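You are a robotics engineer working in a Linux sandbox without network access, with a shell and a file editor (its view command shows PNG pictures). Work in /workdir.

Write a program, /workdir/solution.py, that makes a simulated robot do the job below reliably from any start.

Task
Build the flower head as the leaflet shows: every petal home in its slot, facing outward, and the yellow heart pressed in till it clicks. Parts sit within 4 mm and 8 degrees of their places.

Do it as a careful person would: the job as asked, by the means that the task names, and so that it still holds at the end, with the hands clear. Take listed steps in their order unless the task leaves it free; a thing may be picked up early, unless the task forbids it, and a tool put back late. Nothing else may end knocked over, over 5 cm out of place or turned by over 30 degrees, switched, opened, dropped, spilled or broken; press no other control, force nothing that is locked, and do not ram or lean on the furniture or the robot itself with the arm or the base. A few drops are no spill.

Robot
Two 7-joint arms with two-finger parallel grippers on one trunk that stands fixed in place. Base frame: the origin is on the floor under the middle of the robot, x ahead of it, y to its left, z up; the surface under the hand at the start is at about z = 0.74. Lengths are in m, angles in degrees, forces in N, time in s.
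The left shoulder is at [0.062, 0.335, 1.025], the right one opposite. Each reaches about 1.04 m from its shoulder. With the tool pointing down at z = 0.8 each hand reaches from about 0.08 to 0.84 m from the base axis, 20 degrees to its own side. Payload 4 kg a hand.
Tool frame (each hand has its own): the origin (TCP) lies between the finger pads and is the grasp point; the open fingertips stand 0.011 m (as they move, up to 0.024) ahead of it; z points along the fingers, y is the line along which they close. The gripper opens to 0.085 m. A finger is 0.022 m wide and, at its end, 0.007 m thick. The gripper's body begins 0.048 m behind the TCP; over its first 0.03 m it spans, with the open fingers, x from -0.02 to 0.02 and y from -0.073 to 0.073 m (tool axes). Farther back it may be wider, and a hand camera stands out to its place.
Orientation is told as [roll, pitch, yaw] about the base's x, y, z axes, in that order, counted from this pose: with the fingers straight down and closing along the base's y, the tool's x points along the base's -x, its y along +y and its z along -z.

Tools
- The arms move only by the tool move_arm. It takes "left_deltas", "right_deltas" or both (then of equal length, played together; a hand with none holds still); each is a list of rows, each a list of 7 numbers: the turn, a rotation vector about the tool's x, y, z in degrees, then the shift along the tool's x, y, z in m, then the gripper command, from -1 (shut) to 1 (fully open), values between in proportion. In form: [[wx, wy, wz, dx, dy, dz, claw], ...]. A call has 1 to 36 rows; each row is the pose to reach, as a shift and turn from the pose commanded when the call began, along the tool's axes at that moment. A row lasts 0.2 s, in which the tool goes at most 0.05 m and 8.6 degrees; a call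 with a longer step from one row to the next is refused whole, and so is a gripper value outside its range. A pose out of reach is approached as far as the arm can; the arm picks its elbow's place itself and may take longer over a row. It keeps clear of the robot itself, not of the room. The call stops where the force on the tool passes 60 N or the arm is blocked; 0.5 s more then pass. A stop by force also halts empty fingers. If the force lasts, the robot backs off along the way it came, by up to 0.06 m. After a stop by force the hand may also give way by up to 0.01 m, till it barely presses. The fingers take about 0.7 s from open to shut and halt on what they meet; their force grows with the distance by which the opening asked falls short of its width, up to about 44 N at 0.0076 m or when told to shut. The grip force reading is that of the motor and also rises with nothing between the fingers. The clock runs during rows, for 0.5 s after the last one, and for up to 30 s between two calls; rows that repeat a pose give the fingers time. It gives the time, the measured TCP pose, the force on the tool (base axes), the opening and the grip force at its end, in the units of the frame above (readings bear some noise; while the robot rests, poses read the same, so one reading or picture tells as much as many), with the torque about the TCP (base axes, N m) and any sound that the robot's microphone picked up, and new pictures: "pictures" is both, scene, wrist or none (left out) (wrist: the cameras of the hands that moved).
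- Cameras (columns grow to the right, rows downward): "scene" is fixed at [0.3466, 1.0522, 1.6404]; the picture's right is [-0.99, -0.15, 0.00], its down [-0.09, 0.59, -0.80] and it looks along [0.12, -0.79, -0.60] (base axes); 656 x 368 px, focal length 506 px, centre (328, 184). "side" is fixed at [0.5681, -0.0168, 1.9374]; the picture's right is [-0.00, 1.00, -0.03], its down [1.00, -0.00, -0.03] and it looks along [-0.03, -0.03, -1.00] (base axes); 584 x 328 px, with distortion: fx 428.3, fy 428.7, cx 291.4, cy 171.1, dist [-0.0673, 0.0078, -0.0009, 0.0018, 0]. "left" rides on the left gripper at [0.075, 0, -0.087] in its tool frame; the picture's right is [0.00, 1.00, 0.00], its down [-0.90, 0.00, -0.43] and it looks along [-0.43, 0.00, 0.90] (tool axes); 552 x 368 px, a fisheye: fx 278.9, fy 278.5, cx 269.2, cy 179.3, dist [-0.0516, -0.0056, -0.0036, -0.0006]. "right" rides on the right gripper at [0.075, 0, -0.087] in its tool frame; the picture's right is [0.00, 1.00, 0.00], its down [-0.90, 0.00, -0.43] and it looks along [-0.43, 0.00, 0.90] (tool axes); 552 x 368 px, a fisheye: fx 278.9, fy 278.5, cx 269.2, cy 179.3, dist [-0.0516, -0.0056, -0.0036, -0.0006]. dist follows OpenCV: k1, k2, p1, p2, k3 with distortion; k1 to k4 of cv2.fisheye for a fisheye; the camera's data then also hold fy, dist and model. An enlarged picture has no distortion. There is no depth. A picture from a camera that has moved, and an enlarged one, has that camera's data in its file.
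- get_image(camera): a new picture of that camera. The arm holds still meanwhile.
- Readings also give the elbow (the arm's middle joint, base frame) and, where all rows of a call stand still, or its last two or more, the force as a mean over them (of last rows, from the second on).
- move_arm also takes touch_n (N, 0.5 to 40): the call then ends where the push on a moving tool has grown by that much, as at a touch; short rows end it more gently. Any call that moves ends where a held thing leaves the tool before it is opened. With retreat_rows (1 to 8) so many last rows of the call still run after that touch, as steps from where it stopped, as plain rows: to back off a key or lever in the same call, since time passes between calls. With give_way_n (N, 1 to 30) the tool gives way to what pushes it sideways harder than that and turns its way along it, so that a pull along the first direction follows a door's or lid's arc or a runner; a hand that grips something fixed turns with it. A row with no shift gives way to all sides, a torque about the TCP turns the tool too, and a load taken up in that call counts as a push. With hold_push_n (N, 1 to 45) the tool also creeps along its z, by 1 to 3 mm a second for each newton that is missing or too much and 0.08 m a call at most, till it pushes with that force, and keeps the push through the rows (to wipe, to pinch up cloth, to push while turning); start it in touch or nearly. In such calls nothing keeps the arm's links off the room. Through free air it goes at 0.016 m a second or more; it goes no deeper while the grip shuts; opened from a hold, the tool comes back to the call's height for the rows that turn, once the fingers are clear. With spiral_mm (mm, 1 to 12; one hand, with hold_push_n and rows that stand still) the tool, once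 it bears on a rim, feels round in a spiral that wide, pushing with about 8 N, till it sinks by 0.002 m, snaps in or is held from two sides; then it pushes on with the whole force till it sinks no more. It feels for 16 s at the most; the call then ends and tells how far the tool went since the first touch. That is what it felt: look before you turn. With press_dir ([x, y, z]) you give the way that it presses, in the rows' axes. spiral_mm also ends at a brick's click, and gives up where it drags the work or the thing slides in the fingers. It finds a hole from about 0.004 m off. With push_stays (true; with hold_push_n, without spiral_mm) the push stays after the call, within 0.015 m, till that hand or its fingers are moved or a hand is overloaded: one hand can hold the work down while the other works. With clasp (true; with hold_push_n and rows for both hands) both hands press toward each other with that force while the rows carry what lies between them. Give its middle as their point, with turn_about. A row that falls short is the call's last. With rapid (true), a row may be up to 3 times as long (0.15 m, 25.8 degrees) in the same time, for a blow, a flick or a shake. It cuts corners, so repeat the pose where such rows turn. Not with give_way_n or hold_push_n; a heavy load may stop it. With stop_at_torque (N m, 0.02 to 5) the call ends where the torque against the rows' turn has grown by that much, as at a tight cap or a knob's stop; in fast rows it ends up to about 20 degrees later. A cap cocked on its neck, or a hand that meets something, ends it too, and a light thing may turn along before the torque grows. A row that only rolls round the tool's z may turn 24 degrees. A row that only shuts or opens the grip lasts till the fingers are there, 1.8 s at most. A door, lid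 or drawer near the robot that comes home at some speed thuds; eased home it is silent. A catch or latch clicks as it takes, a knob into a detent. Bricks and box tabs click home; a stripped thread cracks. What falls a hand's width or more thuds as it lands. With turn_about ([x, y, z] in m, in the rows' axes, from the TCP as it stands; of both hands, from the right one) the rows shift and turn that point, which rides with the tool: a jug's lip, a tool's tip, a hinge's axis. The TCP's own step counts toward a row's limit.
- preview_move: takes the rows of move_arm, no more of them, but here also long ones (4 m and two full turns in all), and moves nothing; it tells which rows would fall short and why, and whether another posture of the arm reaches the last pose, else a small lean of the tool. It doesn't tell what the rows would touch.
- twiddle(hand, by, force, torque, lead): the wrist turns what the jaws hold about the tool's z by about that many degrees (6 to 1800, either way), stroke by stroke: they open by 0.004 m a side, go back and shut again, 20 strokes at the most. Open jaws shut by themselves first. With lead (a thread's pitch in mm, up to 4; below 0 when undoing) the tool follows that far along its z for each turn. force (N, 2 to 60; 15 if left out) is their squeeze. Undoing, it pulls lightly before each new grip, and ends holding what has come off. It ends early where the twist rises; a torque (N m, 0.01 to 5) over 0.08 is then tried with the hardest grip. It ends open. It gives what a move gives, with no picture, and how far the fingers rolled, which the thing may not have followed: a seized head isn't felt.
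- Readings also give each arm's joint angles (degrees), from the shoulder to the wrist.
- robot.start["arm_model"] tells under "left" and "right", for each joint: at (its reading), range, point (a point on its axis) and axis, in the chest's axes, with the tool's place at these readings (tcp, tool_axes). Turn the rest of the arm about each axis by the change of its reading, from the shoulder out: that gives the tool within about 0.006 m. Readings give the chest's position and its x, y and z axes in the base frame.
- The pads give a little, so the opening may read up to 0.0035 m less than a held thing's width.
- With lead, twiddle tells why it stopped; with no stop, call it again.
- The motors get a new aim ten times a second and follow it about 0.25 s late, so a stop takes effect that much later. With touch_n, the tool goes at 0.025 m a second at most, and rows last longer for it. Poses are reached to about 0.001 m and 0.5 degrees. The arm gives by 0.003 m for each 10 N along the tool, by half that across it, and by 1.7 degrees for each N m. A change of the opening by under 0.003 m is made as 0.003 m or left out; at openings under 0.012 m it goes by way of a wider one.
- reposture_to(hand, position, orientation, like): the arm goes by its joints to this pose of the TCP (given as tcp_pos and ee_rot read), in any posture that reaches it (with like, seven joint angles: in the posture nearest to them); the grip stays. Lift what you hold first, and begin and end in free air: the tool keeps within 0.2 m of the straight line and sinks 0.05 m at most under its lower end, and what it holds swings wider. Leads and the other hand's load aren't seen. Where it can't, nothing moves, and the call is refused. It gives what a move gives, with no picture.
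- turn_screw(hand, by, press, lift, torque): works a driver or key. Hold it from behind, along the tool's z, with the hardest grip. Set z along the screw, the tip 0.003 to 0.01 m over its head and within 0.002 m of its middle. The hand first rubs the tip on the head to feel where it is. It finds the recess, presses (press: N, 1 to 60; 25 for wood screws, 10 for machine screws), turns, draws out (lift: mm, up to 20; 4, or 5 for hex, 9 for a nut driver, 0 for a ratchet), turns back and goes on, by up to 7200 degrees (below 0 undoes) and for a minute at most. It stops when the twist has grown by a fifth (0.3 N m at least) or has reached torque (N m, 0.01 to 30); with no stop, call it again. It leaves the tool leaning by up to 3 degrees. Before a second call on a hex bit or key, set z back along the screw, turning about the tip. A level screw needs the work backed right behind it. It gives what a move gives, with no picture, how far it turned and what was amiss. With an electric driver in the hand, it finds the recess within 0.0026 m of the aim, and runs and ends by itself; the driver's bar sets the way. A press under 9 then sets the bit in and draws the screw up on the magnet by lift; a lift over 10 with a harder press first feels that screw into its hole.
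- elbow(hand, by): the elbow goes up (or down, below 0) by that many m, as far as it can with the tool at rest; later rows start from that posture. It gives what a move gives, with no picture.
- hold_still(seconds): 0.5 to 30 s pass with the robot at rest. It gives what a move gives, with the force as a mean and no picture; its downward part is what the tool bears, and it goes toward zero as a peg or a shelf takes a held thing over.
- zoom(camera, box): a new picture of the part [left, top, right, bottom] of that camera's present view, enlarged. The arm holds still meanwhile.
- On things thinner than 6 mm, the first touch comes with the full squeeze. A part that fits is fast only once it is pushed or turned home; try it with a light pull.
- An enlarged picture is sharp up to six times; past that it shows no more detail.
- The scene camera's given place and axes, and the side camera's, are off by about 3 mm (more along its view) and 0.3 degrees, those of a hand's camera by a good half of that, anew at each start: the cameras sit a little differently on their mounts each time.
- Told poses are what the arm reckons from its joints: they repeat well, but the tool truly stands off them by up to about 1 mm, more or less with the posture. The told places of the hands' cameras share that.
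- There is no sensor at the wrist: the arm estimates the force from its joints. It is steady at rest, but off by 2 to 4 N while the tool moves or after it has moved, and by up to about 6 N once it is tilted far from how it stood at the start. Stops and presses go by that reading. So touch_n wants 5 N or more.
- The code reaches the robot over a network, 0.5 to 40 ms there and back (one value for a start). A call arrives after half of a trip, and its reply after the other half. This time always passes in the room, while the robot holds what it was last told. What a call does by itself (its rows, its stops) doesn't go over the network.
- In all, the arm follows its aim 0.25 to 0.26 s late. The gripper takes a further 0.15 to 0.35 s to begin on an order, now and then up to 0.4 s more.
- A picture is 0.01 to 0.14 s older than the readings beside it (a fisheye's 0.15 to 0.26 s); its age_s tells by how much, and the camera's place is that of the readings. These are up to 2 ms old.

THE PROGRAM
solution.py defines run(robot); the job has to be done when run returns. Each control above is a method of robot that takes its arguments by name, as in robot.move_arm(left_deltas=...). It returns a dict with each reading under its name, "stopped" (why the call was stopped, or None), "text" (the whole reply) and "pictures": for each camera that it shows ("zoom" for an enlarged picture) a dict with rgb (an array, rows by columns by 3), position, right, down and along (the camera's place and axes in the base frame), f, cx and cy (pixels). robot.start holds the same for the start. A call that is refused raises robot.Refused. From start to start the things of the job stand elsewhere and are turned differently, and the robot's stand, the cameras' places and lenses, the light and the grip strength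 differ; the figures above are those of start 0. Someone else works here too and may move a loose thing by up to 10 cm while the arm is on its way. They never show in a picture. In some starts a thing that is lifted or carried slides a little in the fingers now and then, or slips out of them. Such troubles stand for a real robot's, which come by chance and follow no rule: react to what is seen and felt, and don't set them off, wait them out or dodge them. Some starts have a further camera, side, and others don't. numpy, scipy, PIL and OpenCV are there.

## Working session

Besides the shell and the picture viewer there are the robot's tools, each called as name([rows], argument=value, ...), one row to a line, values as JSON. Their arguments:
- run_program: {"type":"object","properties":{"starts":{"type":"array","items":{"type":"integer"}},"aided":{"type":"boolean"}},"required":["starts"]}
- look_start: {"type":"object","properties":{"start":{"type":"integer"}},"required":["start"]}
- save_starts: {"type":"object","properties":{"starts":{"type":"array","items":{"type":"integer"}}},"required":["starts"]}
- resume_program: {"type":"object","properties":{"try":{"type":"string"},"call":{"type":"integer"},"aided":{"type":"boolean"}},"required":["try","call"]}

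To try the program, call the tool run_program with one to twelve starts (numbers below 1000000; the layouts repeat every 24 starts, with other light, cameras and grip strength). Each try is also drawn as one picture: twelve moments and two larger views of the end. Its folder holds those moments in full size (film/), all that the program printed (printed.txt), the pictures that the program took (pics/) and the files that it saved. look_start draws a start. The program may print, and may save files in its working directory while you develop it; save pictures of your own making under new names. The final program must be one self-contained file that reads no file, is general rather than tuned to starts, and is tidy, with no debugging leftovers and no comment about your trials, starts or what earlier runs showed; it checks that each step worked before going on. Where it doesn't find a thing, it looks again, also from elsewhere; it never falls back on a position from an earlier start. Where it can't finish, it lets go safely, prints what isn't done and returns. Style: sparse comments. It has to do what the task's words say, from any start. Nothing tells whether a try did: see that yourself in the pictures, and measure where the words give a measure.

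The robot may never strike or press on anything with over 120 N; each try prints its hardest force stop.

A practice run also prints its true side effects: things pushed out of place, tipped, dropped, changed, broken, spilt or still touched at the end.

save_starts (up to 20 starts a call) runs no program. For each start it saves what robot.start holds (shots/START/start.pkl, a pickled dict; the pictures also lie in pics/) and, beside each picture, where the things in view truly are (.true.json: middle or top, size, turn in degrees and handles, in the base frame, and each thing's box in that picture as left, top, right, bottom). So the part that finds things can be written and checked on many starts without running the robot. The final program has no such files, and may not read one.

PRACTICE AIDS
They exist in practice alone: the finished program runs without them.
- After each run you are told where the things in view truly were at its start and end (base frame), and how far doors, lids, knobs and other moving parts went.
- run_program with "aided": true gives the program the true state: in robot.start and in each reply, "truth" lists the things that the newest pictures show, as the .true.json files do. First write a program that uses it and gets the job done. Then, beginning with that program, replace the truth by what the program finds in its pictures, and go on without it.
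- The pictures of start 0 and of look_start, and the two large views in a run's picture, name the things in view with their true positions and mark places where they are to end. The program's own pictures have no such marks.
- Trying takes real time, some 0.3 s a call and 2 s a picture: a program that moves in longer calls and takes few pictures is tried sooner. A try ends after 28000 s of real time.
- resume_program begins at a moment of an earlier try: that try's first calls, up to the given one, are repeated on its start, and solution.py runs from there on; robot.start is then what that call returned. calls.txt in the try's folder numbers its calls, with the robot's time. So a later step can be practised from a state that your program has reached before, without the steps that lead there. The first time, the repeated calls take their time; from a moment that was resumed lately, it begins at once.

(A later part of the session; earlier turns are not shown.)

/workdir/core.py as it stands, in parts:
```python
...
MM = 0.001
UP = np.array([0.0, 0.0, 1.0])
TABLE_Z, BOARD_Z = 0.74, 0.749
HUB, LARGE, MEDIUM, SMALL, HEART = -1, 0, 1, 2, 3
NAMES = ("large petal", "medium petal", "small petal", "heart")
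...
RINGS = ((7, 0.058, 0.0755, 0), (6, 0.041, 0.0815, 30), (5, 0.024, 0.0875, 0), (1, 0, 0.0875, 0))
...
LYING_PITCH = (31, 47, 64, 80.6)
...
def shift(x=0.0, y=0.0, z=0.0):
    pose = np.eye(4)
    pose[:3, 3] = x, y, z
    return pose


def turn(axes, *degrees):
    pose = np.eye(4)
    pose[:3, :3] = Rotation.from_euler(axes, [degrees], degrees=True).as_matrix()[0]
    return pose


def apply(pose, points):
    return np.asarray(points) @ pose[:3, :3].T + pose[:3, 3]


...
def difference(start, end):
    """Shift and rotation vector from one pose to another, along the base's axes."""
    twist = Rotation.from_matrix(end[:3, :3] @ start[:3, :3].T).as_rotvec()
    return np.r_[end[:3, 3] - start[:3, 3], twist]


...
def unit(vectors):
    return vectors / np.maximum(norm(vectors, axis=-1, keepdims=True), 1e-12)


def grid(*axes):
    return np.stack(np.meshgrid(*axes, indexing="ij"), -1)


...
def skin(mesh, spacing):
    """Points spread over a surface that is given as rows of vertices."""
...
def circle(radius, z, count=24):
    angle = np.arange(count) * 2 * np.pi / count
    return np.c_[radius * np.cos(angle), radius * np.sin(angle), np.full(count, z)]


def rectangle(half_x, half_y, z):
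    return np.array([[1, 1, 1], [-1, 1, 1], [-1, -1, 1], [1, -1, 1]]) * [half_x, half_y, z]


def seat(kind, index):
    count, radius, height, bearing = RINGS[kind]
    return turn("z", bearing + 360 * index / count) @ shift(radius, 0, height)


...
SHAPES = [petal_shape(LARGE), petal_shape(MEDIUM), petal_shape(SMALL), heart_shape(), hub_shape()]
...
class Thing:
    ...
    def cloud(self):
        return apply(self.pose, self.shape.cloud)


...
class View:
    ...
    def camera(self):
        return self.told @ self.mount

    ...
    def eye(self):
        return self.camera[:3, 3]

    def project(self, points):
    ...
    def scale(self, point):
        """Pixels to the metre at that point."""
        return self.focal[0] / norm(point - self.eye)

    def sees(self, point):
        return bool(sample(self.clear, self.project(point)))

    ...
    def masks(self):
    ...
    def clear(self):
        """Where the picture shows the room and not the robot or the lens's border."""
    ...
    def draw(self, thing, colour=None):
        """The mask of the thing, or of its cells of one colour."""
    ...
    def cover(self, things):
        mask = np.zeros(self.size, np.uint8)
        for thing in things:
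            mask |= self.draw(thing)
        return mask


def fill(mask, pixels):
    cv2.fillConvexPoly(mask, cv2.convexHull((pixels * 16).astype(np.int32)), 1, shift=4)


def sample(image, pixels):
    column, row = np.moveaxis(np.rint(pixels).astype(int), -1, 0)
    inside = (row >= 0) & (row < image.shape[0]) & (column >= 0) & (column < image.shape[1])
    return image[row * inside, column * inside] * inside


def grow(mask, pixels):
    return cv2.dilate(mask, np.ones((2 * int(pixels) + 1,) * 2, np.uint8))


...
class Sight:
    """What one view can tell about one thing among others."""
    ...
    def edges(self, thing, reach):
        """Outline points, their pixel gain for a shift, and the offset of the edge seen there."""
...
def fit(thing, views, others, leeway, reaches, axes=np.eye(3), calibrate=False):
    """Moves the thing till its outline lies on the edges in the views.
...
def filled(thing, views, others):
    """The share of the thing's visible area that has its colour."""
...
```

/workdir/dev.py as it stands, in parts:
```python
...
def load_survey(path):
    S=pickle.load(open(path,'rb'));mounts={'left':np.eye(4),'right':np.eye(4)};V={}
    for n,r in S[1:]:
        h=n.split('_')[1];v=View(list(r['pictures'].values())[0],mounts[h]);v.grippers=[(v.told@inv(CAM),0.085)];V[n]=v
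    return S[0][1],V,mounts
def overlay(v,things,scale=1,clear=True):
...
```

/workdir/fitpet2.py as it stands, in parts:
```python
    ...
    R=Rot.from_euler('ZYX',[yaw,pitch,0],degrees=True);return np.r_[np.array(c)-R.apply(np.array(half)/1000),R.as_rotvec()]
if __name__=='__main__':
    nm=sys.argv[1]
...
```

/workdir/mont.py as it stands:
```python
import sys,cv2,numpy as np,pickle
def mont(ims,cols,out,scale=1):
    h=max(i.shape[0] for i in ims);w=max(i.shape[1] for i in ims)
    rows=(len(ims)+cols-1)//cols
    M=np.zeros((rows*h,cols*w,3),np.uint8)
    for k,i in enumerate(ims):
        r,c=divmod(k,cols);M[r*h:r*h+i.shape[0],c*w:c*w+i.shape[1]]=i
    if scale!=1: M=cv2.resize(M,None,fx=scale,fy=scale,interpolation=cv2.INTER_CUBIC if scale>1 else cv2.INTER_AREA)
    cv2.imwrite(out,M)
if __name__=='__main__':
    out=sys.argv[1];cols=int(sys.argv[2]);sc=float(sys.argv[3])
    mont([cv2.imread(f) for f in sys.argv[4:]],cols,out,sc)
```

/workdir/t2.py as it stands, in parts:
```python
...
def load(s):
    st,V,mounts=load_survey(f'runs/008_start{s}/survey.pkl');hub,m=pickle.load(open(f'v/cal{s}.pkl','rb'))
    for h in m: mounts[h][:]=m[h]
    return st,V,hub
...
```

View /workdir/v/a.png

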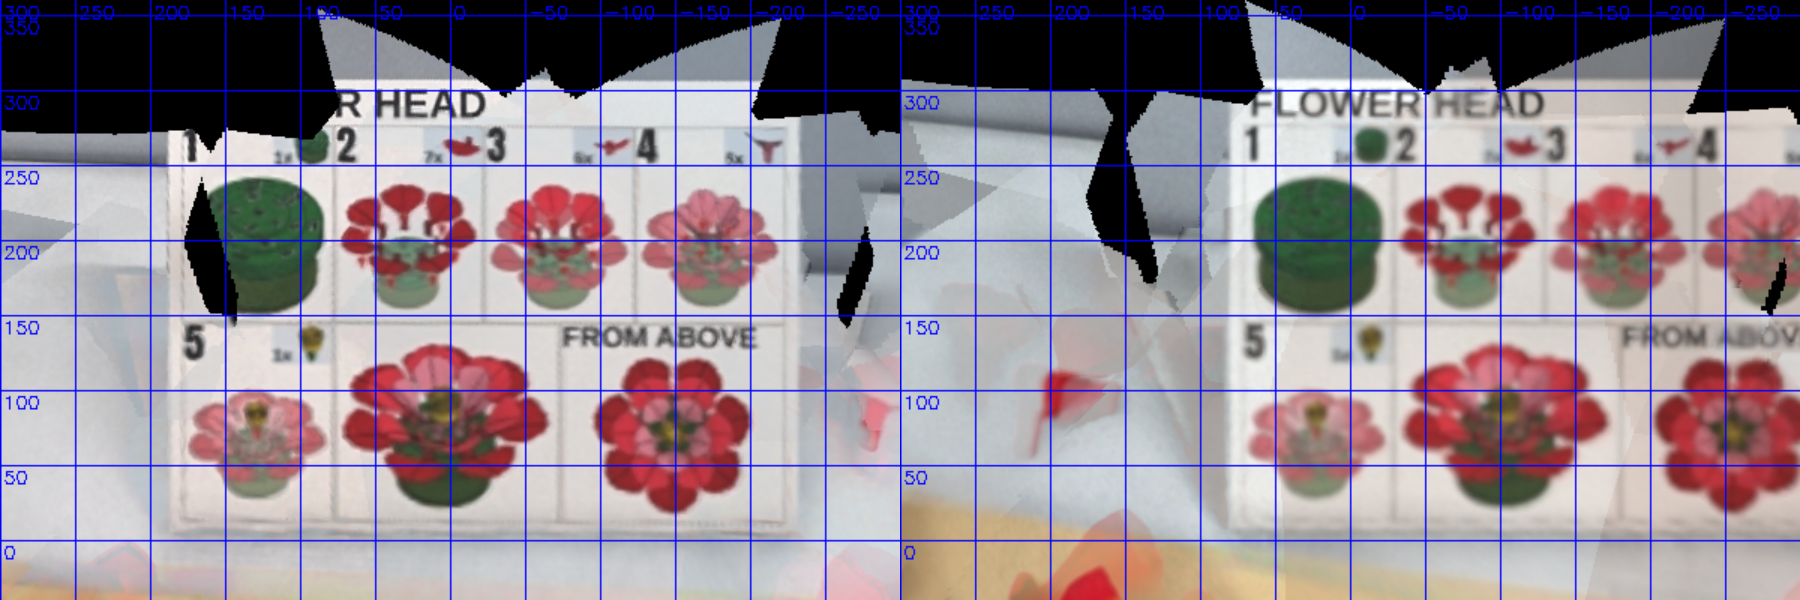

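View /workdir/v/b.png

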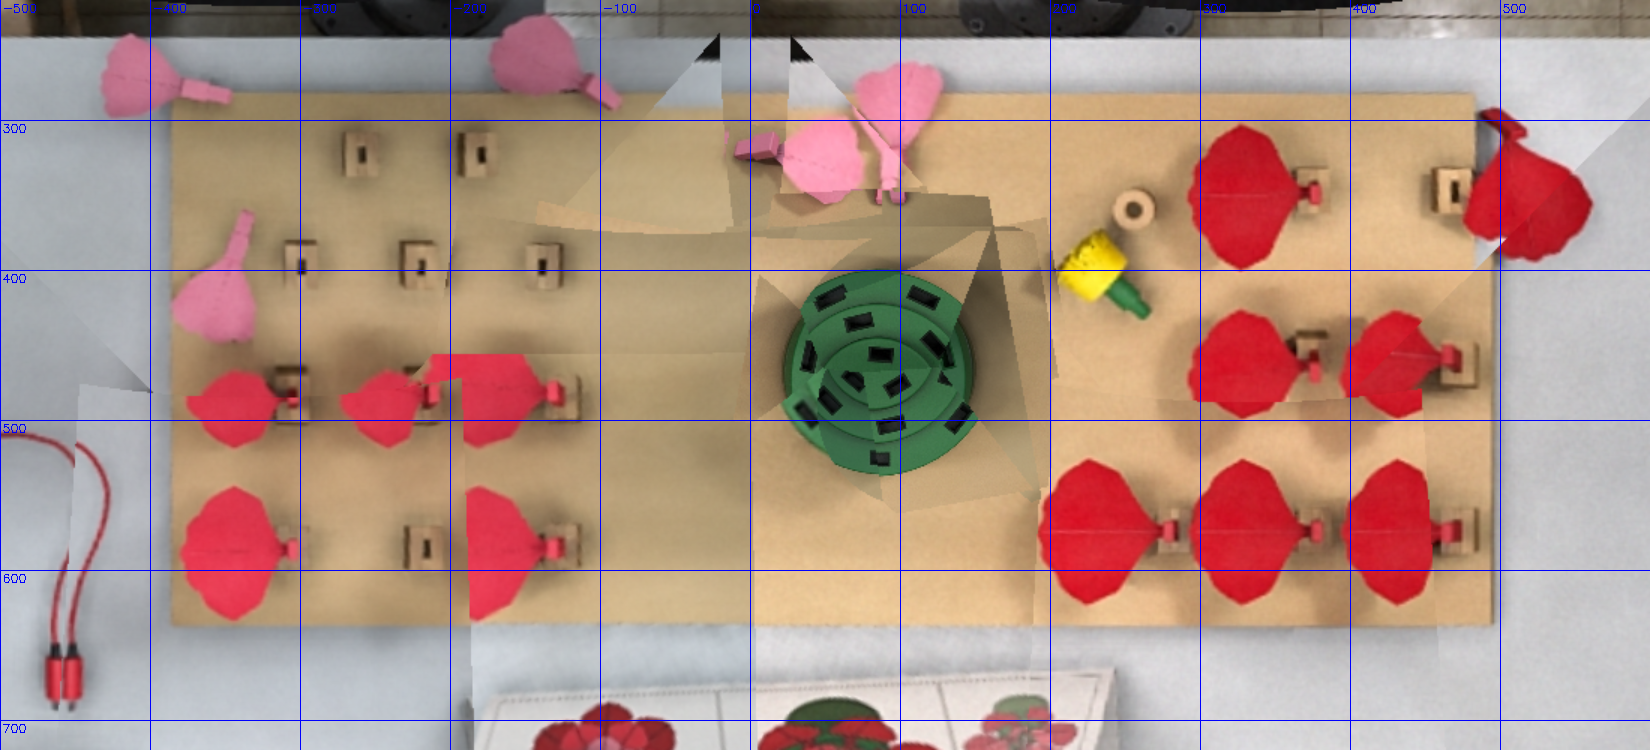

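```bash
cd /workdir && cat > src/c_world.py <<'EOF'
# ---------------------------------------------------------------- finding things

BOARD_HALF = np.array([0.1825, 0.4425])
STAND_HEIGHT = 0.0165
STANDS = np.array([  # on the board, from its middle (mm): petals' stands, then the heart's
    *product((-112, 1, 114), (324, 418)), (114, 230), *product((26, 126), (-179, -268, -357)),
    *product((-61,), (-191, -271, -351)), (-136, -231), (-136, -311), (-100, 204)]) * MM
LEAFLET_HALF_WIDTH, LEAFLET_LENGTH, LEAFLET_LEAN = 0.21, 0.308, 30
LEAFLET_DRAWINGS = (("green", 152, 210, 32), ("petal", 50, 205, 36), ("petal", -50, 205, 38),
                    ("petal", -151, 205, 38), ("petal", 151, 68, 35), ("petal", 26, 85, 48),
                    ("petal", -126, 72, 47))
AREA_X, AREA_Y = (0.17, 1.0), (-0.7, 0.7)


def agreement(views, images, points, least=1):
    """The mean of the images at these points, over the views that see them."""
    total, count = np.zeros((2, *points.shape[:-1]), np.float32)
    for view, image in zip(views, images):
        pixels = view.project(points)
        seen = sample(view.clear, pixels)
        total += seen * sample(image, pixels)
        count += seen
    return total / np.maximum(count, least)


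def climb(score, start, steps, rounds=4):
    """Grid search round the best so far, with ever finer steps."""
    best = np.array(start, float)
    pattern = grid(*[np.arange(-2, 3)] * len(best)).reshape(-1, len(best))
    for n in range(rounds):
        options = best + pattern * steps / 2 ** n
        scores = score(options)
        best = options[scores.argmax()]
    return best, scores.max()


def placed(options, points):
    """The points, for each option of x, y and bearing in degrees."""
    angle = np.radians(options[:, 2:])
    x, y, z = points.T
    return np.stack([options[:, :1] + x * np.cos(angle) - y * np.sin(angle),
                     options[:, 1:2] + x * np.sin(angle) + y * np.cos(angle), z + 0 * angle], -1)


def probe_score(views, probes, options):
    return sum(weight * agreement(views, [v.masks[colour] for v in views],
                                  placed(options, points)).mean(1)
               for colour, points, weight in probes)


def find_board(views):
    plane = grid(np.arange(*AREA_X, 0.005), np.arange(*AREA_Y, 0.005), [BOARD_Z])[:, :, 0]
    wood = agreement(views, [v.masks["wood"] - 0.5 * v.masks["grey"] for v in views], plane)
    share = uniform_filter(wood, tuple((BOARD_HALF / 0.0025).astype(int)), mode="constant")
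    if share.max() < 0.3:
        return None
    probes = []
    for margin, weight in ((-6, 1), (-2, 1), (2, -1), (6, -1)):
        corners = rectangle(*(BOARD_HALF + margin * MM), BOARD_Z)
        probes.append(("wood", np.linspace(corners, np.roll(corners, 1, 0), 30).reshape(-1, 3),
                       weight))
    start = [*plane.reshape(-1, 3)[share.argmax(), :2], 0]
    (x, y, bearing), _ = climb(lambda o: probe_score(views, probes, o), start, (0.005, 0.005, 2))
    return shift(x, y, BOARD_Z) @ turn("z", bearing)


def find_leaflet(views):
    """The frame of the sheet: y along its lower edge, z up its face."""
    sheet = shift(z=TABLE_Z) @ turn("y", LEAFLET_LEAN)
    probes, blank = [], []
    for colour, y, z, radius in LEAFLET_DRAWINGS:
        ring = [(circle(r, 0, 8)[:, ::-1] + [0, y, z]) * MM for r in (radius - 9, radius + 16)]
        probes.append((colour, apply(sheet, ring[0]), 1 / 7))
        blank.append(apply(sheet, ring[1]))
    probes.append(("grey", np.concatenate(blank), 1))
    options = grid(np.arange(0.56, 0.96, 0.02), np.arange(-0.4, 0.41, 0.02),
                   np.arange(-24, 25, 8)).reshape(-1, 3)
    starts = options[np.argsort(-probe_score(views, probes, options))[:3]]
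    (x, y, bearing), score = max((climb(lambda o: probe_score(views, probes, o), start,
                                        (0.008, 0.008, 3), 3) for start in starts),
                                 key=lambda found: found[1])
    return shift(x, y) @ turn("z", bearing) @ sheet if score > 1.3 else None


def resting(kind, attitude):
    """The part in that attitude with its lowest point at height 0 and its middle at x = y = 0."""
    shape = SHAPES[kind]
    x, y, _ = apply(attitude, shape.middle)
    return shift(-x, -y, -apply(attitude, shape.cloud)[:, 2].min()) @ attitude


def attitudes(kind, unusual):
    lying = LYING_PITCH[kind]
    if kind == HEART:
        return [turn("y", pitch) for pitch in ((30, 55, 105, 135, 180) if unusual else (0, lying))]
    if not unusual:
        return [turn("y", pitch) for pitch in (2.5, lying - 15, lying, lying + 20)]
    return [turn("XY", roll, pitch) for roll in (-70, -35, 0, 35, 70)
            for pitch in range(0, 360, 30 if abs(roll) < 50 else 60)]


def paleness(thing, views):
    ratios = []
    for view in views:
        area = cv2.erode(view.draw(thing), np.ones((3, 3))) & view.clear & view.masks["petal"]
        red, green, blue = view.picture["rgb"][area > 0].T.astype(float)
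        ratios.append((green + blue) / (2 * red + 1))
    ratios = np.concatenate(ratios)
    return np.median(ratios) if len(ratios) else 0.0


class World:
    """What is known of the table: fixed things, the hub, seated parts and loose parts."""

    def __init__(self):
        self.board = self.leaflet = self.hub = None
        self.seated, self.loose = {}, []
        self.clutter = np.zeros((0, 3))

    @property
    def things(self):
        return [self.hub, *self.seated.values(), *self.loose] if self.hub else []

    def others(self, thing):
        return [other for other in self.things if other is not thing]

    def seat_pose(self, kind, index):
        return self.hub.pose @ seat(kind, index)

    def free_seats(self, kind):
        return [index for index in range(RINGS[kind][0]) if (kind, index) not in self.seated]

    def on_board(self, points, margin=0.0):
        local = apply(inv(self.board), points)
        return (np.abs(local[..., :2]) < BOARD_HALF + margin).all(-1)

    def floor(self, points):
        return np.where(self.on_board(points, 2 * MM), BOARD_Z, TABLE_Z)

    def stand_places(self):
        return apply(self.board, np.c_[STANDS, np.full(len(STANDS), STAND_HEIGHT)])

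    def fixed_cloud(self):
        stand = skin(np.array([rectangle(half, half * 0.66, z)[[0, 1, 2, 3, 0]] for half, z in (
            (0.016, 0), (0.016, STAND_HEIGHT), (0, STAND_HEIGHT))]), 3 * MM)
        ring = skin(np.array([circle(radius, z) for radius, z in (
            (0.0145, 0), (0.0145, STAND_HEIGHT), (0, STAND_HEIGHT))]), 3 * MM)
        pieces = [(ring if n == len(STANDS) else stand) + [x, y, 0]
                  for n, (x, y) in enumerate(STANDS, 1)]
        corners = rectangle(*BOARD_HALF, 0)
        pieces.append(np.linspace(corners, np.roll(corners, 1, 0), 200).reshape(-1, 3))
        pieces = [apply(self.board, np.concatenate(pieces)), self.clutter]
        if self.leaflet is not None:
            half = LEAFLET_HALF_WIDTH + 0.012
            face = grid([-0.008], np.arange(-half, half + MM, 0.012),
                        np.linspace(0.01, LEAFLET_LENGTH + 0.012, 28)).reshape(-1, 3)
            face = apply(self.leaflet, face)
            sides = [face[rows] * [1, 1, share] + UP * TABLE_Z * (1 - share)
                     for rows in (slice(28), slice(-28, None)) for share in np.arange(0, 1, 0.06)]
            pieces += [face, *sides]
        return np.concatenate(pieces)

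    def hide_leaflet(self, views):
        if self.leaflet is None:
            return
        face = grid([0], np.linspace(-1, 1, 9) * (LEAFLET_HALF_WIDTH - 0.01),
                    np.linspace(0.015, LEAFLET_LENGTH, 7))[0]
        for view in views:
            mask, points = np.zeros(view.size, np.uint8), apply(self.leaflet, face)
            ahead = (points - view.eye) @ view.camera[:3, 2] > 0.02
            pixels = view.project(points)
            for i, j in product(range(8), range(6)):
                if ahead[i:i + 2, j:j + 2].all():
                    fill(mask, pixels[i:i + 2, j:j + 2].reshape(4, 2))
            view.clear &= 1 - mask

    def place_hub(self, pose):
        for thing in self.seated.values():
            thing.pose = pose @ inv(self.hub.pose) @ thing.pose
        self.hub.pose = pose

    def fit_hub(self, views, others=(), reaches=(3, 2, 1, 1), calibrate=False):
        """Refines the hub's pose; False, with nothing changed, where it isn't there."""
        hub = Thing(HUB, self.hub.pose)
        match = fit(hub, views, [*self.seated.values(), *others], (5, 5, 0.3, 0.1, 0.1, 2),
                    reaches, calibrate=calibrate)
        if match.support < 0.5:
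            return False
        self.place_hub(hub.pose)
        return True

    def find_hub(self, views):
        top = RINGS[SMALL][2] + BOARD_Z
        plane = grid(np.arange(*AREA_X, 0.003), np.arange(*AREA_Y, 0.003), [top])[:, :, 0]
        green = agreement(views, [v.masks["green"] for v in views], plane, min(2, len(views)))
        green = cv2.GaussianBlur(green, (0, 0), 4 if self.seated else 12)
        probes = []
        for kind in (LARGE, MEDIUM, SMALL, HEART):
            free = [seat(kind, index) for index in self.free_seats(kind)]
            if free:
                rims = [apply(pose, circle(9.5 * MM, BOARD_Z, 4) @ turn("z", 45)[:3, :3])
                        for pose in free]
                slots = [apply(pose, [[0, y * MM, BOARD_Z] for y in (-4, 0, 4)]) for pose in free]
                probes += [("green", np.concatenate(slots), -1), ("green", np.concatenate(rims), 1),
                           ("petal", np.concatenate(slots), -1)]
        for (kind, index), thing in self.seated.items():
            probes += [(colour, apply(seat(kind, index), points[::3]) + UP * BOARD_Z, weight / 3)
                       for colour, points, weight in thing.shape.probes]
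        probes = [(colour, np.concatenate([p for c, p, w in probes if (c, w) == (colour, weight)]),
                   weight * sum((c, w) == (colour, weight) for c, _, w in probes))
                  for colour, weight in dict.fromkeys((c, w) for c, _, w in probes)]
        found = []
        for _ in range(3):
            seed = plane.reshape(-1, 3)[green.argmax()]
            green[norm(plane - seed, axis=2) < 0.03] = 0
            near = [view for view in views if view.sees(seed)]
            near = sorted(near, key=lambda view: -unit(view.eye - seed)[2])[:3]
            if not near:
                break
            steps = np.arange(-0.012, 0.0121, 0.004)
            options = grid(seed[0] + steps, seed[1] + steps, np.arange(0, 360, 4)).reshape(-1, 3)
            for start in options[np.argsort(-probe_score(near, probes, options))[:3]]:
                found.append(climb(lambda o: probe_score(near, probes, o), start,
                                   (0.002, 0.002, 2), 2))
        before = self.hub
        for (x, y, bearing), _ in sorted(found, key=lambda entry: -entry[1])[:3]:
            self.hub = self.hub or Thing(HUB, np.eye(4))
            was = self.hub.pose
            self.place_hub(shift(x, y, BOARD_Z) @ turn("z", bearing))
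            if self.fit_hub([view for view in views if view.sees(self.hub.middle)]):
                return True
            self.place_hub(was)
        self.hub = before
        return False

    def evidence(self, views, colour, known):
        """1 where the colour shows unexplained, 0.5 where a known thing may hide it."""
        images = []
        for view in views:
            hidden = grow(view.cover([t for t in known if t.kind != HUB]), 1)
            shown = view.masks[colour].astype(np.float32)
            shown[(view.draw(self.hub) > 0) & (shown == 0)] = 0.3
            images.append(np.where(hidden, np.float32(0.5), shown))
        return images

    def guesses(self, views, seed, kinds, known, unusual):
        """The likeliest poses of a part whose middle lies near the seed."""
        step = np.array([3, 3, 4]) * MM
        base = float(self.floor(seed))
        levels = [base] if seed[2] < BOARD_Z + 0.075 else np.arange(-0.045, 0, 0.012) + seed[2]
        low = np.r_[seed[:2] - 36 * step[:2], levels[0] - 2 * step[2]]
        space = low + grid(np.arange(73), np.arange(73), np.arange(40)) * step
        strides = np.array([73 * 40, 40, 1])
        colours = {colour for kind in kinds for colour, _, _ in SHAPES[kind].probes}
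        fields = {colour: agreement(views, self.evidence(views, colour, known), space).ravel()
                  for colour in colours}
        nudges = grid(np.arange(-6, 7, 2), np.arange(-6, 7, 2), [0]).reshape(-1, 3)
        bearings = np.c_[np.tile(seed[:2], (24, 1)), np.arange(24) * 15]
        found = []
        for kind, level in product(kinds, levels):
            for attitude in attitudes(kind, unusual):
                pose = shift(z=level) @ resting(kind, attitude)
                scores = 0
                for colour, points, weight in SHAPES[kind].probes:
                    cells = np.rint((placed(bearings, apply(pose, points)) - low) / step) @ strides
                    cells = cells.astype(int)[:, None] + (nudges @ strides)[:, None]
                    scores = scores + weight * fields[colour].take(cells, mode="clip").mean(2)
                best = scores.max(1)
                peaks = np.flatnonzero((best >= np.roll(best, 1)) & (best >= np.roll(best, -1)))
                for n in peaks[np.argsort(-best[peaks])[:2]]:
                    x, y = seed[:2] + (nudges[scores[n].argmax()] * step)[:2]
                    found.append((best[n], Thing(kind, shift(x, y) @ turn("z", 15 * n) @ pose)))
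        return [thing for _, thing in sorted(found, key=lambda entry: -entry[0])]

    def in_stand(self, thing):
        gap = norm(self.stand_places() - thing.pose[:3, 3], axis=1).min()
        return thing.pose[2, 2] > 0.95 and gap < 0.012

    def fit_part(self, thing, views, others, reaches, leeway=(10, 10, 6, 15, 15, 15)):
        """Refines a part's pose and tells how well the pictures bear it out, from 0 to 1."""
        thing.sunk = thing.sunk or self.in_stand(thing)
        match = fit(thing, views, others, leeway, reaches)
        if match.count < 20 or thing.cloud[:, 2].min() < TABLE_Z - 8 * MM:
            return 0.0
        return match.support * filled(thing, views, others) ** 2

    def identify(self, views, seed, kinds, known):
        views = sorted((view for view in views if view.sees(seed)),
                       key=lambda view: norm(view.eye - seed) / unit(view.eye - seed)[2] ** 2)[:4]
        near = [t for t in known if norm(t.middle - seed) < 0.25]
        best, best_score = None, 0.45
        for unusual in (False, True) if views else ():
            for thing in self.guesses(views, seed, kinds, near, unusual)[:8]:
                score = self.fit_part(thing, views, near, (9, 7, 5, 3, 2, 2))
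                if score > best_score and thing.kind != HEART:
                    pale = paleness(thing, views)
                    score *= 1 - 0.4 * ((pale > 0.45) != (thing.kind == SMALL))
                if score > best_score:
                    best, best_score = thing, score
                if best_score > 0.85:
                    return best
            if best_score > 0.7:
                break
        return best

    def find_parts(self, views):
        """Lists the loose parts anew, and keeps what else is coloured as clutter."""
        self.loose = []
        step = 0.005
        space = grid(np.arange(*AREA_X, step), np.arange(*AREA_Y, step),
                     np.arange(0.757, 0.93, 0.014))
        from_hub = norm(space[..., :2] - self.hub.pose[:2, 3], axis=-1)
        usable = (space[..., 2] < 0.82) | (from_hub < 0.15)
        pixels = [view.project(space[usable]) for view in views]
        seen = np.array([sample(view.clear, at) for view, at in zip(views, pixels)])
        for colour, kinds in (("yellow", [HEART]), ("petal", [LARGE, MEDIUM, SMALL])):
            tried = np.zeros(space.shape[:2], bool)
            for _ in range(40):
                images = self.evidence(views, colour, self.things)
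                values = np.array([sample(image, at) for image, at in zip(images, pixels)]) * seen
                fresh = (values == 1).sum(0)
                field = np.zeros(usable.shape, np.float32)
                field[usable] = fresh * (fresh >= 2) * (values.sum(0) >= 0.62 * seen.sum(0)) * (
                    ((values == 0) & seen).sum(0) <= 0.2 * seen.sum(0))
                depth = distance_transform_edt(field.max(2) > 0) * ~tried
                if depth.max() * step < 0.011:
                    break
                depth += cv2.GaussianBlur(depth, (0, 0), 2)
                i, j = np.unravel_index(np.argmax(depth * ~tried), depth.shape)
                column = field[max(i - 3, 0):i + 4, max(j - 3, 0):j + 4].sum((0, 1))
                seed = space[i, j, column.argmax()]
                tried |= norm(space[:, :, 0, :2] - seed[:2], axis=2) < 0.02
                thing = self.identify(views, seed, kinds, self.things)
                if thing:
                    self.loose.append(thing)
        for thing in list(self.loose):
            near = [view for view in views if view.sees(thing.middle)]
            if self.fit_part(thing, near, self.others(thing), (3, 2, 2)) < 0.4:
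                self.loose.remove(thing)
        self.find_clutter(views)

    def find_clutter(self, views):
        space = grid(np.arange(AREA_X[0], 1.1, 0.01), np.arange(-0.85, 0.75, 0.01),
                     np.arange(0.775, 1.04, 0.012))
        images = [grow(view.masks["petal"] | view.masks["green"], 2)
                  & (1 - grow(view.cover(self.things), 5)) for view in views]
        solid = agreement(views, images, space, 3) > 0.85
        solid = np.maximum.accumulate(solid[..., ::-1], 2)[..., ::-1]
        self.clutter = space[solid]


EOF
cat > t3.py <<'EOF'
from dev import *
def truth_middle(t):
    c=np.concatenate([c for _,c in t.shape.cells]);return apply(t.pose,(c.min(0)+c.max(0))/2)
def report(w,truth,vs,verbose=False):
    bad=0
    for t in w.loose:
        near=[v for v in vs if v.sees(t.middle)]
        c=truth_middle(t);k=[x for x in truth if norm(np.array(x['centre'])-c)<0.02]
        sc=w.fit_part(t,near,w.others(t),(2,));e=Rotation.from_matrix(t.pose[:3,:3]).as_euler('ZYX',degrees=True)
        err=(c-k[0]['centre'])*1000 if k else None
        if verbose or not k or not t.sunk or norm(err)>2.5 or k[0]['name'][:4]!=NAMES[t.kind][:4]:
            print('  ',NAMES[t.kind][:5],int(t.sunk),len(near),round(sc,2),'pale',round(paleness(t,near),2),c,e.round(),(k[0]['name'][:5],err.round(1),k[0]['yaw'],k[0]['tilt']) if k else '')
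    print('  counts',[sum(t.kind==k for t in w.loose) for k in range(4)],'clutter',len(w.clutter),w.clutter.min(0) if len(w.clutter) else '',w.clutter.max(0) if len(w.clutter) else '')
if __name__=='__main__':
  for s in range(3):
    st,V,mounts=load_survey(f'runs/008_start{s}/survey.pkl');vs=[v for n,v in V.items() if n[0]=='s']
    w=World();t0=time.time();w.board=find_board(vs);t1=time.time();w.leaflet=find_leaflet(vs);t2=time.time();w.hide_leaflet(vs)
    print(s,w.board[:3,3],np.degrees(w.board[1,0]),w.leaflet[:3,3],np.degrees(-w.leaflet[0,1]),w.find_hub(vs),w.hub.pose[:3,3]);t3=time.time()
    print(w.fit_hub([v for v in V.values() if v.sees(w.hub.middle)],reaches=(4,3,2,1,1),calibrate=True))
    for v in vs: v.drawn.clear()
    w.find_parts(vs);print(np.diff([t0,t1,t2,t3,time.time()]))
    report(w,st['truth'],vs)
    P=w.stand_places();d=np.array([t.pose[:3,3]-P[norm(P-t.pose[:3,3],axis=1).argmin()] for t in w.loose if t.sunk]);print('  stand off',np.median(d,0)*1000,d.std(0)*1000)
EOF
python3 t3.py
```

```text
0 [ 0.553 -0.049  0.749] 0.24999920672622447 [0.782 0.01  0.74 ] -10.932550128207255 True [ 0.574 -0.05   0.748]
True
[ 0.469  0.749  1.061 17.723]
   large 0 8 0.84 pale 0.16 [0.721 0.351 0.747] [-88.  25.  -2.] ('large', array([-1.8,  0.4, -2.2]), -87.0, 25)
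   small 0 6 0.91 pale 0.66 [ 0.433 -0.255  0.758] [-1. 53. -1.] 
   small 0 5 0.96 pale 0.64 [ 0.387 -0.377  0.746] [136.  67.  -1.] 
   small 0 6 0.97 pale 0.65 [ 0.404 -0.045  0.748] [-161.   65.    1.] ('small', array([ 0.2,  0.2, -0.6]), -163.0, 65)
   small 0 5 0.89 pale 0.61 [ 0.489 -0.524  0.745] [-69.  67.   1.] 
  counts [7, 6, 5, 0] clutter 1745 [ 0.7   -0.85   0.775] [ 0.96  -0.54   0.955]
  stand off [-0.999  0.328 -2.176] [1.031 0.68  0.539]
1 [0.458 0.054 0.749] 0.24999920672622447 [0.676 0.034 0.74 ] 1.4998286585732536 True [0.467 0.084 0.748]
True
[ 0.427  0.714  0.979 17.237]
   heart 0 6 0.5 pale 0.0 [0.408 0.241 0.767] [-123.   80.   11.] 
   large 0 3 0.92 pale 0.17 [0.338 0.511 0.742] [  5.  31. -11.] ('large', array([-0.2,  1. , -3.3]), 5.0, 33)
   small 0 5 0.95 pale 0.65 [ 0.407 -0.35   0.751] [-19.  63.  -0.] 
   mediu 0 6 0.93 pale 0.31 [ 0.787 -0.277  0.742] [-32.  47.   1.] ('mediu', array([-1.2,  0.5,  0.3]), -32.0, 47)
   small 0 4 0.97 pale 0.66 [0.321 0.03  0.751] [79. 62.  2.] 
   small 0 3 0.98 pale 0.66 [0.305 0.094 0.748] [178.  68.  -0.] 
   small 0 3 0.96 pale 0.65 [ 0.267 -0.12   0.747] [-120.   68.   -1.] ('small', array([0.1, 1.8, 0.1]), -119.0, 67)
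   small 0 3 0.94 pale 0.66 [ 0.275 -0.392  0.746] [-101.   68.   -0.] ('small', array([-0.2,  1.5, -0.9]), -101.0, 67)
  counts [7, 6, 5, 1] clutter 1930 [ 0.65  -0.81   0.775] [ 0.93  -0.38   0.979]
  stand off [ 2.917 -2.944 -1.841] [1.854 0.59  0.574]
2 [0.464 0.003 0.749] 0.0 [ 0.682 -0.072  0.74 ] 7.478599930122276 True [0.403 0.077 0.749]
True
[ 0.411  0.7    0.895 15.617]
   heart 1 4 0.5 pale 0.0 [0.36  0.206 0.783] [24. -1.  7.] 
   large 0 7 0.82 pale 0.2 [0.745 0.29  0.745] [-9. 33. -1.] ('large', array([ 1.1, -0.8,  0.7]), -8.0, 31)
   mediu 0 3 0.93 pale 0.27 [ 0.312 -0.097  0.746] [-22.  41.   1.] ('mediu', array([ 0.7,  1.4, -1.3]), -22.0, 42)
   small 0 6 0.72 pale 0.58 [ 0.475 -0.283  0.758] [84. 53. -0.] 
   small 0 6 0.97 pale 0.61 [ 0.42  -0.134  0.752] [-161.   63.    2.] ('small', array([0.6, 0.3, 0.9]), -163.0, 62)
   small 0 2 0.93 pale 0.61 [ 0.279 -0.241  0.746] [135.  67.   5.] ('small', array([ 0.5, -0.3, -0.5]), 131.0, 67)
   small 0 5 0.92 pale 0.59 [ 0.408 -0.388  0.754] [108.  48.  51.] 
   small 0 3 0.9 pale 0.61 [ 0.268 -0.415  0.743] [173.  73.   5.] 
  counts [7, 6, 5, 1] clutter 1982 [ 0.65  -0.85   0.775] [ 0.93  -0.41   0.979]
  stand off [-4.297 -0.693 -1.008] [0.417 1.001 0.483]
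```

```bash
cd /workdir && cat > t4.py <<'EOF'
from dev import *
ims=[]
for s,P in((0,shift(.550,.120,.7625)@turn('ZY',-23.5,80.6)),(1,shift(.42,.26,.7625)@turn('ZY',-123,80.6)),(2,shift(.36,.206,.7655))):
    st,V,mounts=load_survey(f'runs/008_start{s}/survey.pkl');hub,m=pickle.load(open(f'v/cal{s}.pkl','rb'))
    for h in m: mounts[h][:]=m[h]
    t=Thing(HEART,P,s==2);vs=[v for n,v in V.items() if v.sees(t.middle)][:5]
    m=fit(t,vs,[],(10,10,6,15,15,15),(9,7,5,3,2,2));print(m.support,filled(t,vs,[]),t.pose[:3,3],t.pose[:3,2])
    for v in vs:
        im=cv2.resize(v.picture['rgb'][...,::-1],None,fx=5,fy=5,interpolation=cv2.INTER_CUBIC);X,g,o=Sight(v,t,[]).edges(t,.002)
        for u,e in zip((v.project(X)+.5)*5,o): cv2.circle(im,tuple(map(int,u)),2,(0,0,255) if np.isnan(e) else (255,0,0) if abs(e)<.8 else (255,0,255),-1)
        c=np.clip((v.project(apply(t.pose,[0,0,.02]))*5).astype(int),170,[2590,1670]);ims.append(im[c[1]-170:c[1]+170,c[0]-170:c[0]+170])
    ims+=[ims[-1]*0]*(5-len(vs))
    if s==1:
        for n,v in V.items():
            if v.sees(hub.middle):
                X,g,o=Sight(v,hub,[]).edges(hub,.001);print(n,len(o),np.isnan(o).mean().round(2),np.nanmedian(o).round(2),np.nanstd(o).round(2),round(v.scale(hub.middle)))
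mont(ims,5,'v/a.png')
EOF
python3 t4.py
```

```text
0.8255813953488372 0.5110160487609572 [0.551 0.12  0.764] [ 0.898 -0.404  0.177]
0.8949416342412452 0.8595931595934283 [0.421 0.254 0.763] [-0.693 -0.702  0.166]
survey_left_0 146 0.04 0.23 0.32 644
survey_left_2 88 0.02 -0.02 0.61 673
survey_left_3 218 0.0 0.14 0.5 843
survey_left_4 218 0.0 0.2 0.67 828
hub_left_0 546 0.28 0.21 1.4 2838
hub_left_1 546 0.1 0.05 1.31 2351
hub_left_2 546 0.5 0.2 1.3 2829
hub_left_3 546 0.06 -0.14 1.17 2615
survey_right_0 120 0.23 -0.07 0.42 510
survey_right_4 170 0.0 0.29 0.33 773
hub_right_0 546 0.5 0.4 1.37 2841
hub_right_1 546 0.33 0.36 1.49 2355
hub_right_2 546 0.57 0.28 1.4 2842
hub_right_3 546 0.33 0.37 1.42 2621
0.7724137931034483 0.7240748560151689 [0.36  0.206 0.765] [ 0.018 -0.045  0.999]
```

View /workdir/v/a.png

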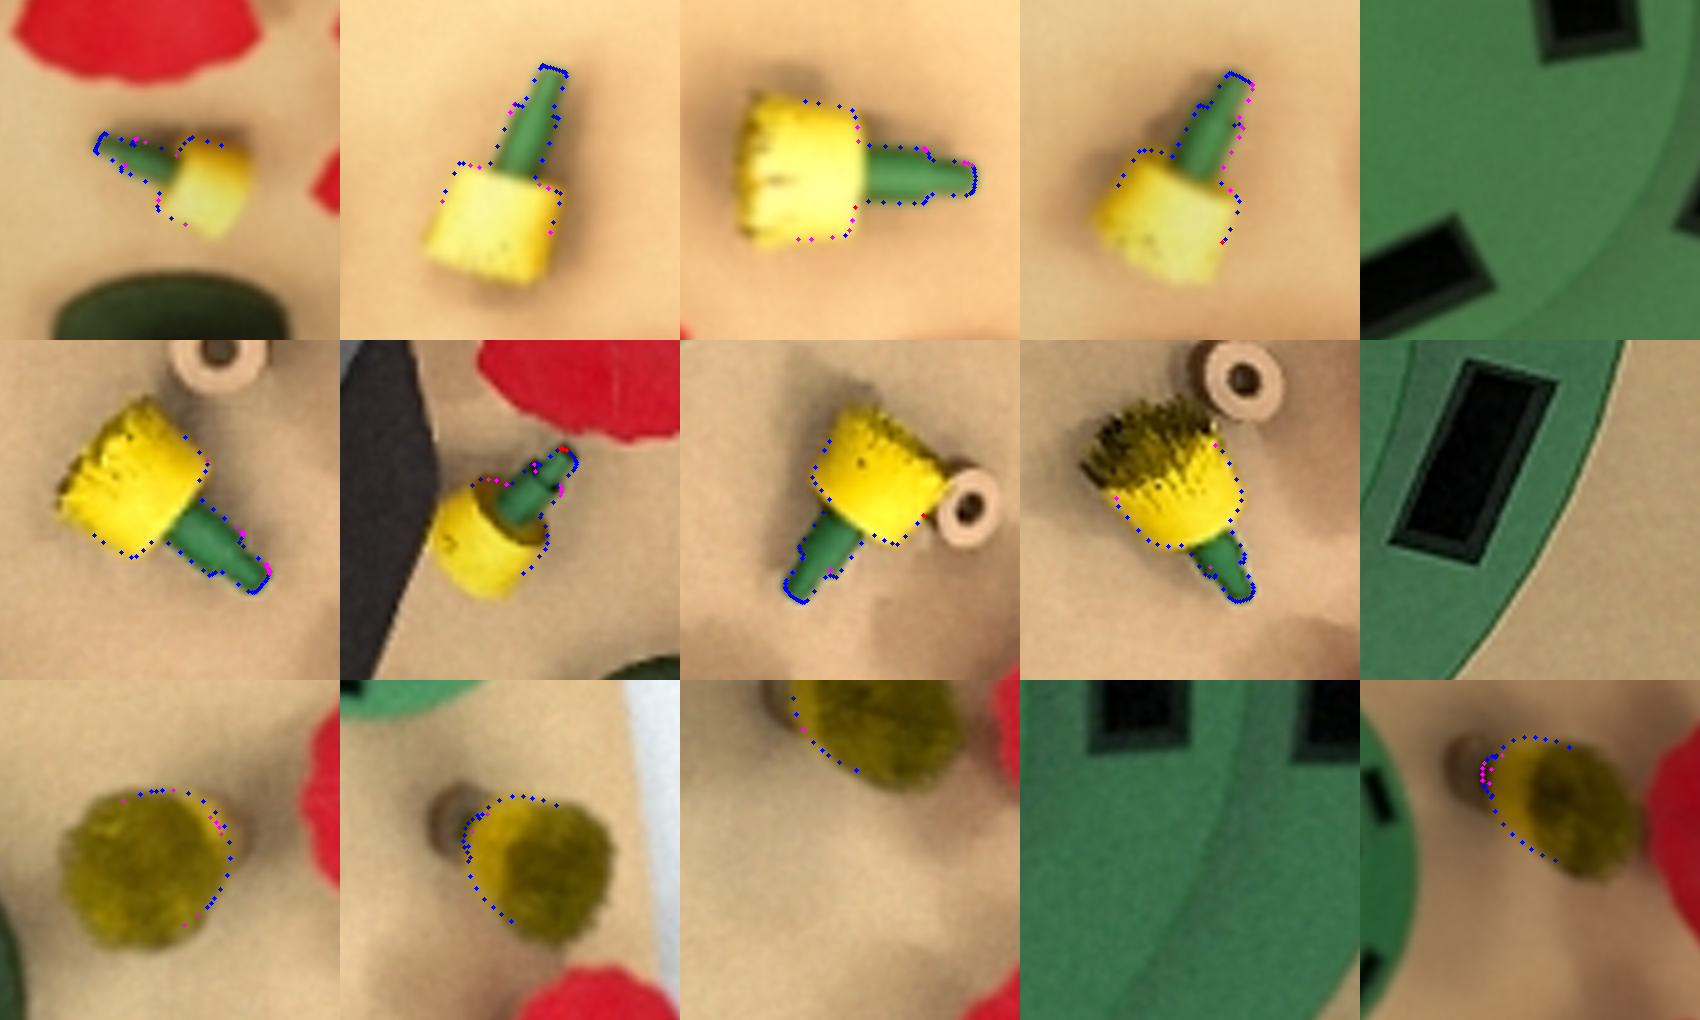

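```bash
cd /workdir && cat > t4.py <<'EOF'
from dev import *
ims=[]
for s in(1,2):
    st,V,mounts=load_survey(f'runs/008_start{s}/survey.pkl');hub,m=pickle.load(open(f'v/cal{s}.pkl','rb'))
    for h in m: mounts[h][:]=m[h]
    for n in('hub_left_0','hub_right_2'):
        v=V[n];h2=Thing(HUB,hub.pose);m=fit(h2,[v],[],(5,5,5,1,1,3),(3,2,1,1));print(s,n,m.support,difference(hub.pose,h2.pose)*([1000]*3+[57]*3))
        ims.append(overlay(v,[hub],2)[100:900,150:950])
mont(ims[:2],2,'v/a.png')
EOF
python3 t4.py
```

```text
1 hub_left_0 0.9615384615384616 [ 0.507 -0.865  0.379 -0.146 -0.029 -0.003]
1 hub_right_2 0.9468864468864469 [-0.447  1.466  0.18   0.273  0.04   0.018]
2 hub_left_0 0.9523809523809523 [ 0.276 -0.563  0.389 -0.043 -0.135 -0.013]
2 hub_right_2 0.9413919413919414 [-0.13   0.909 -0.079  0.085 -0.02   0.006]
```

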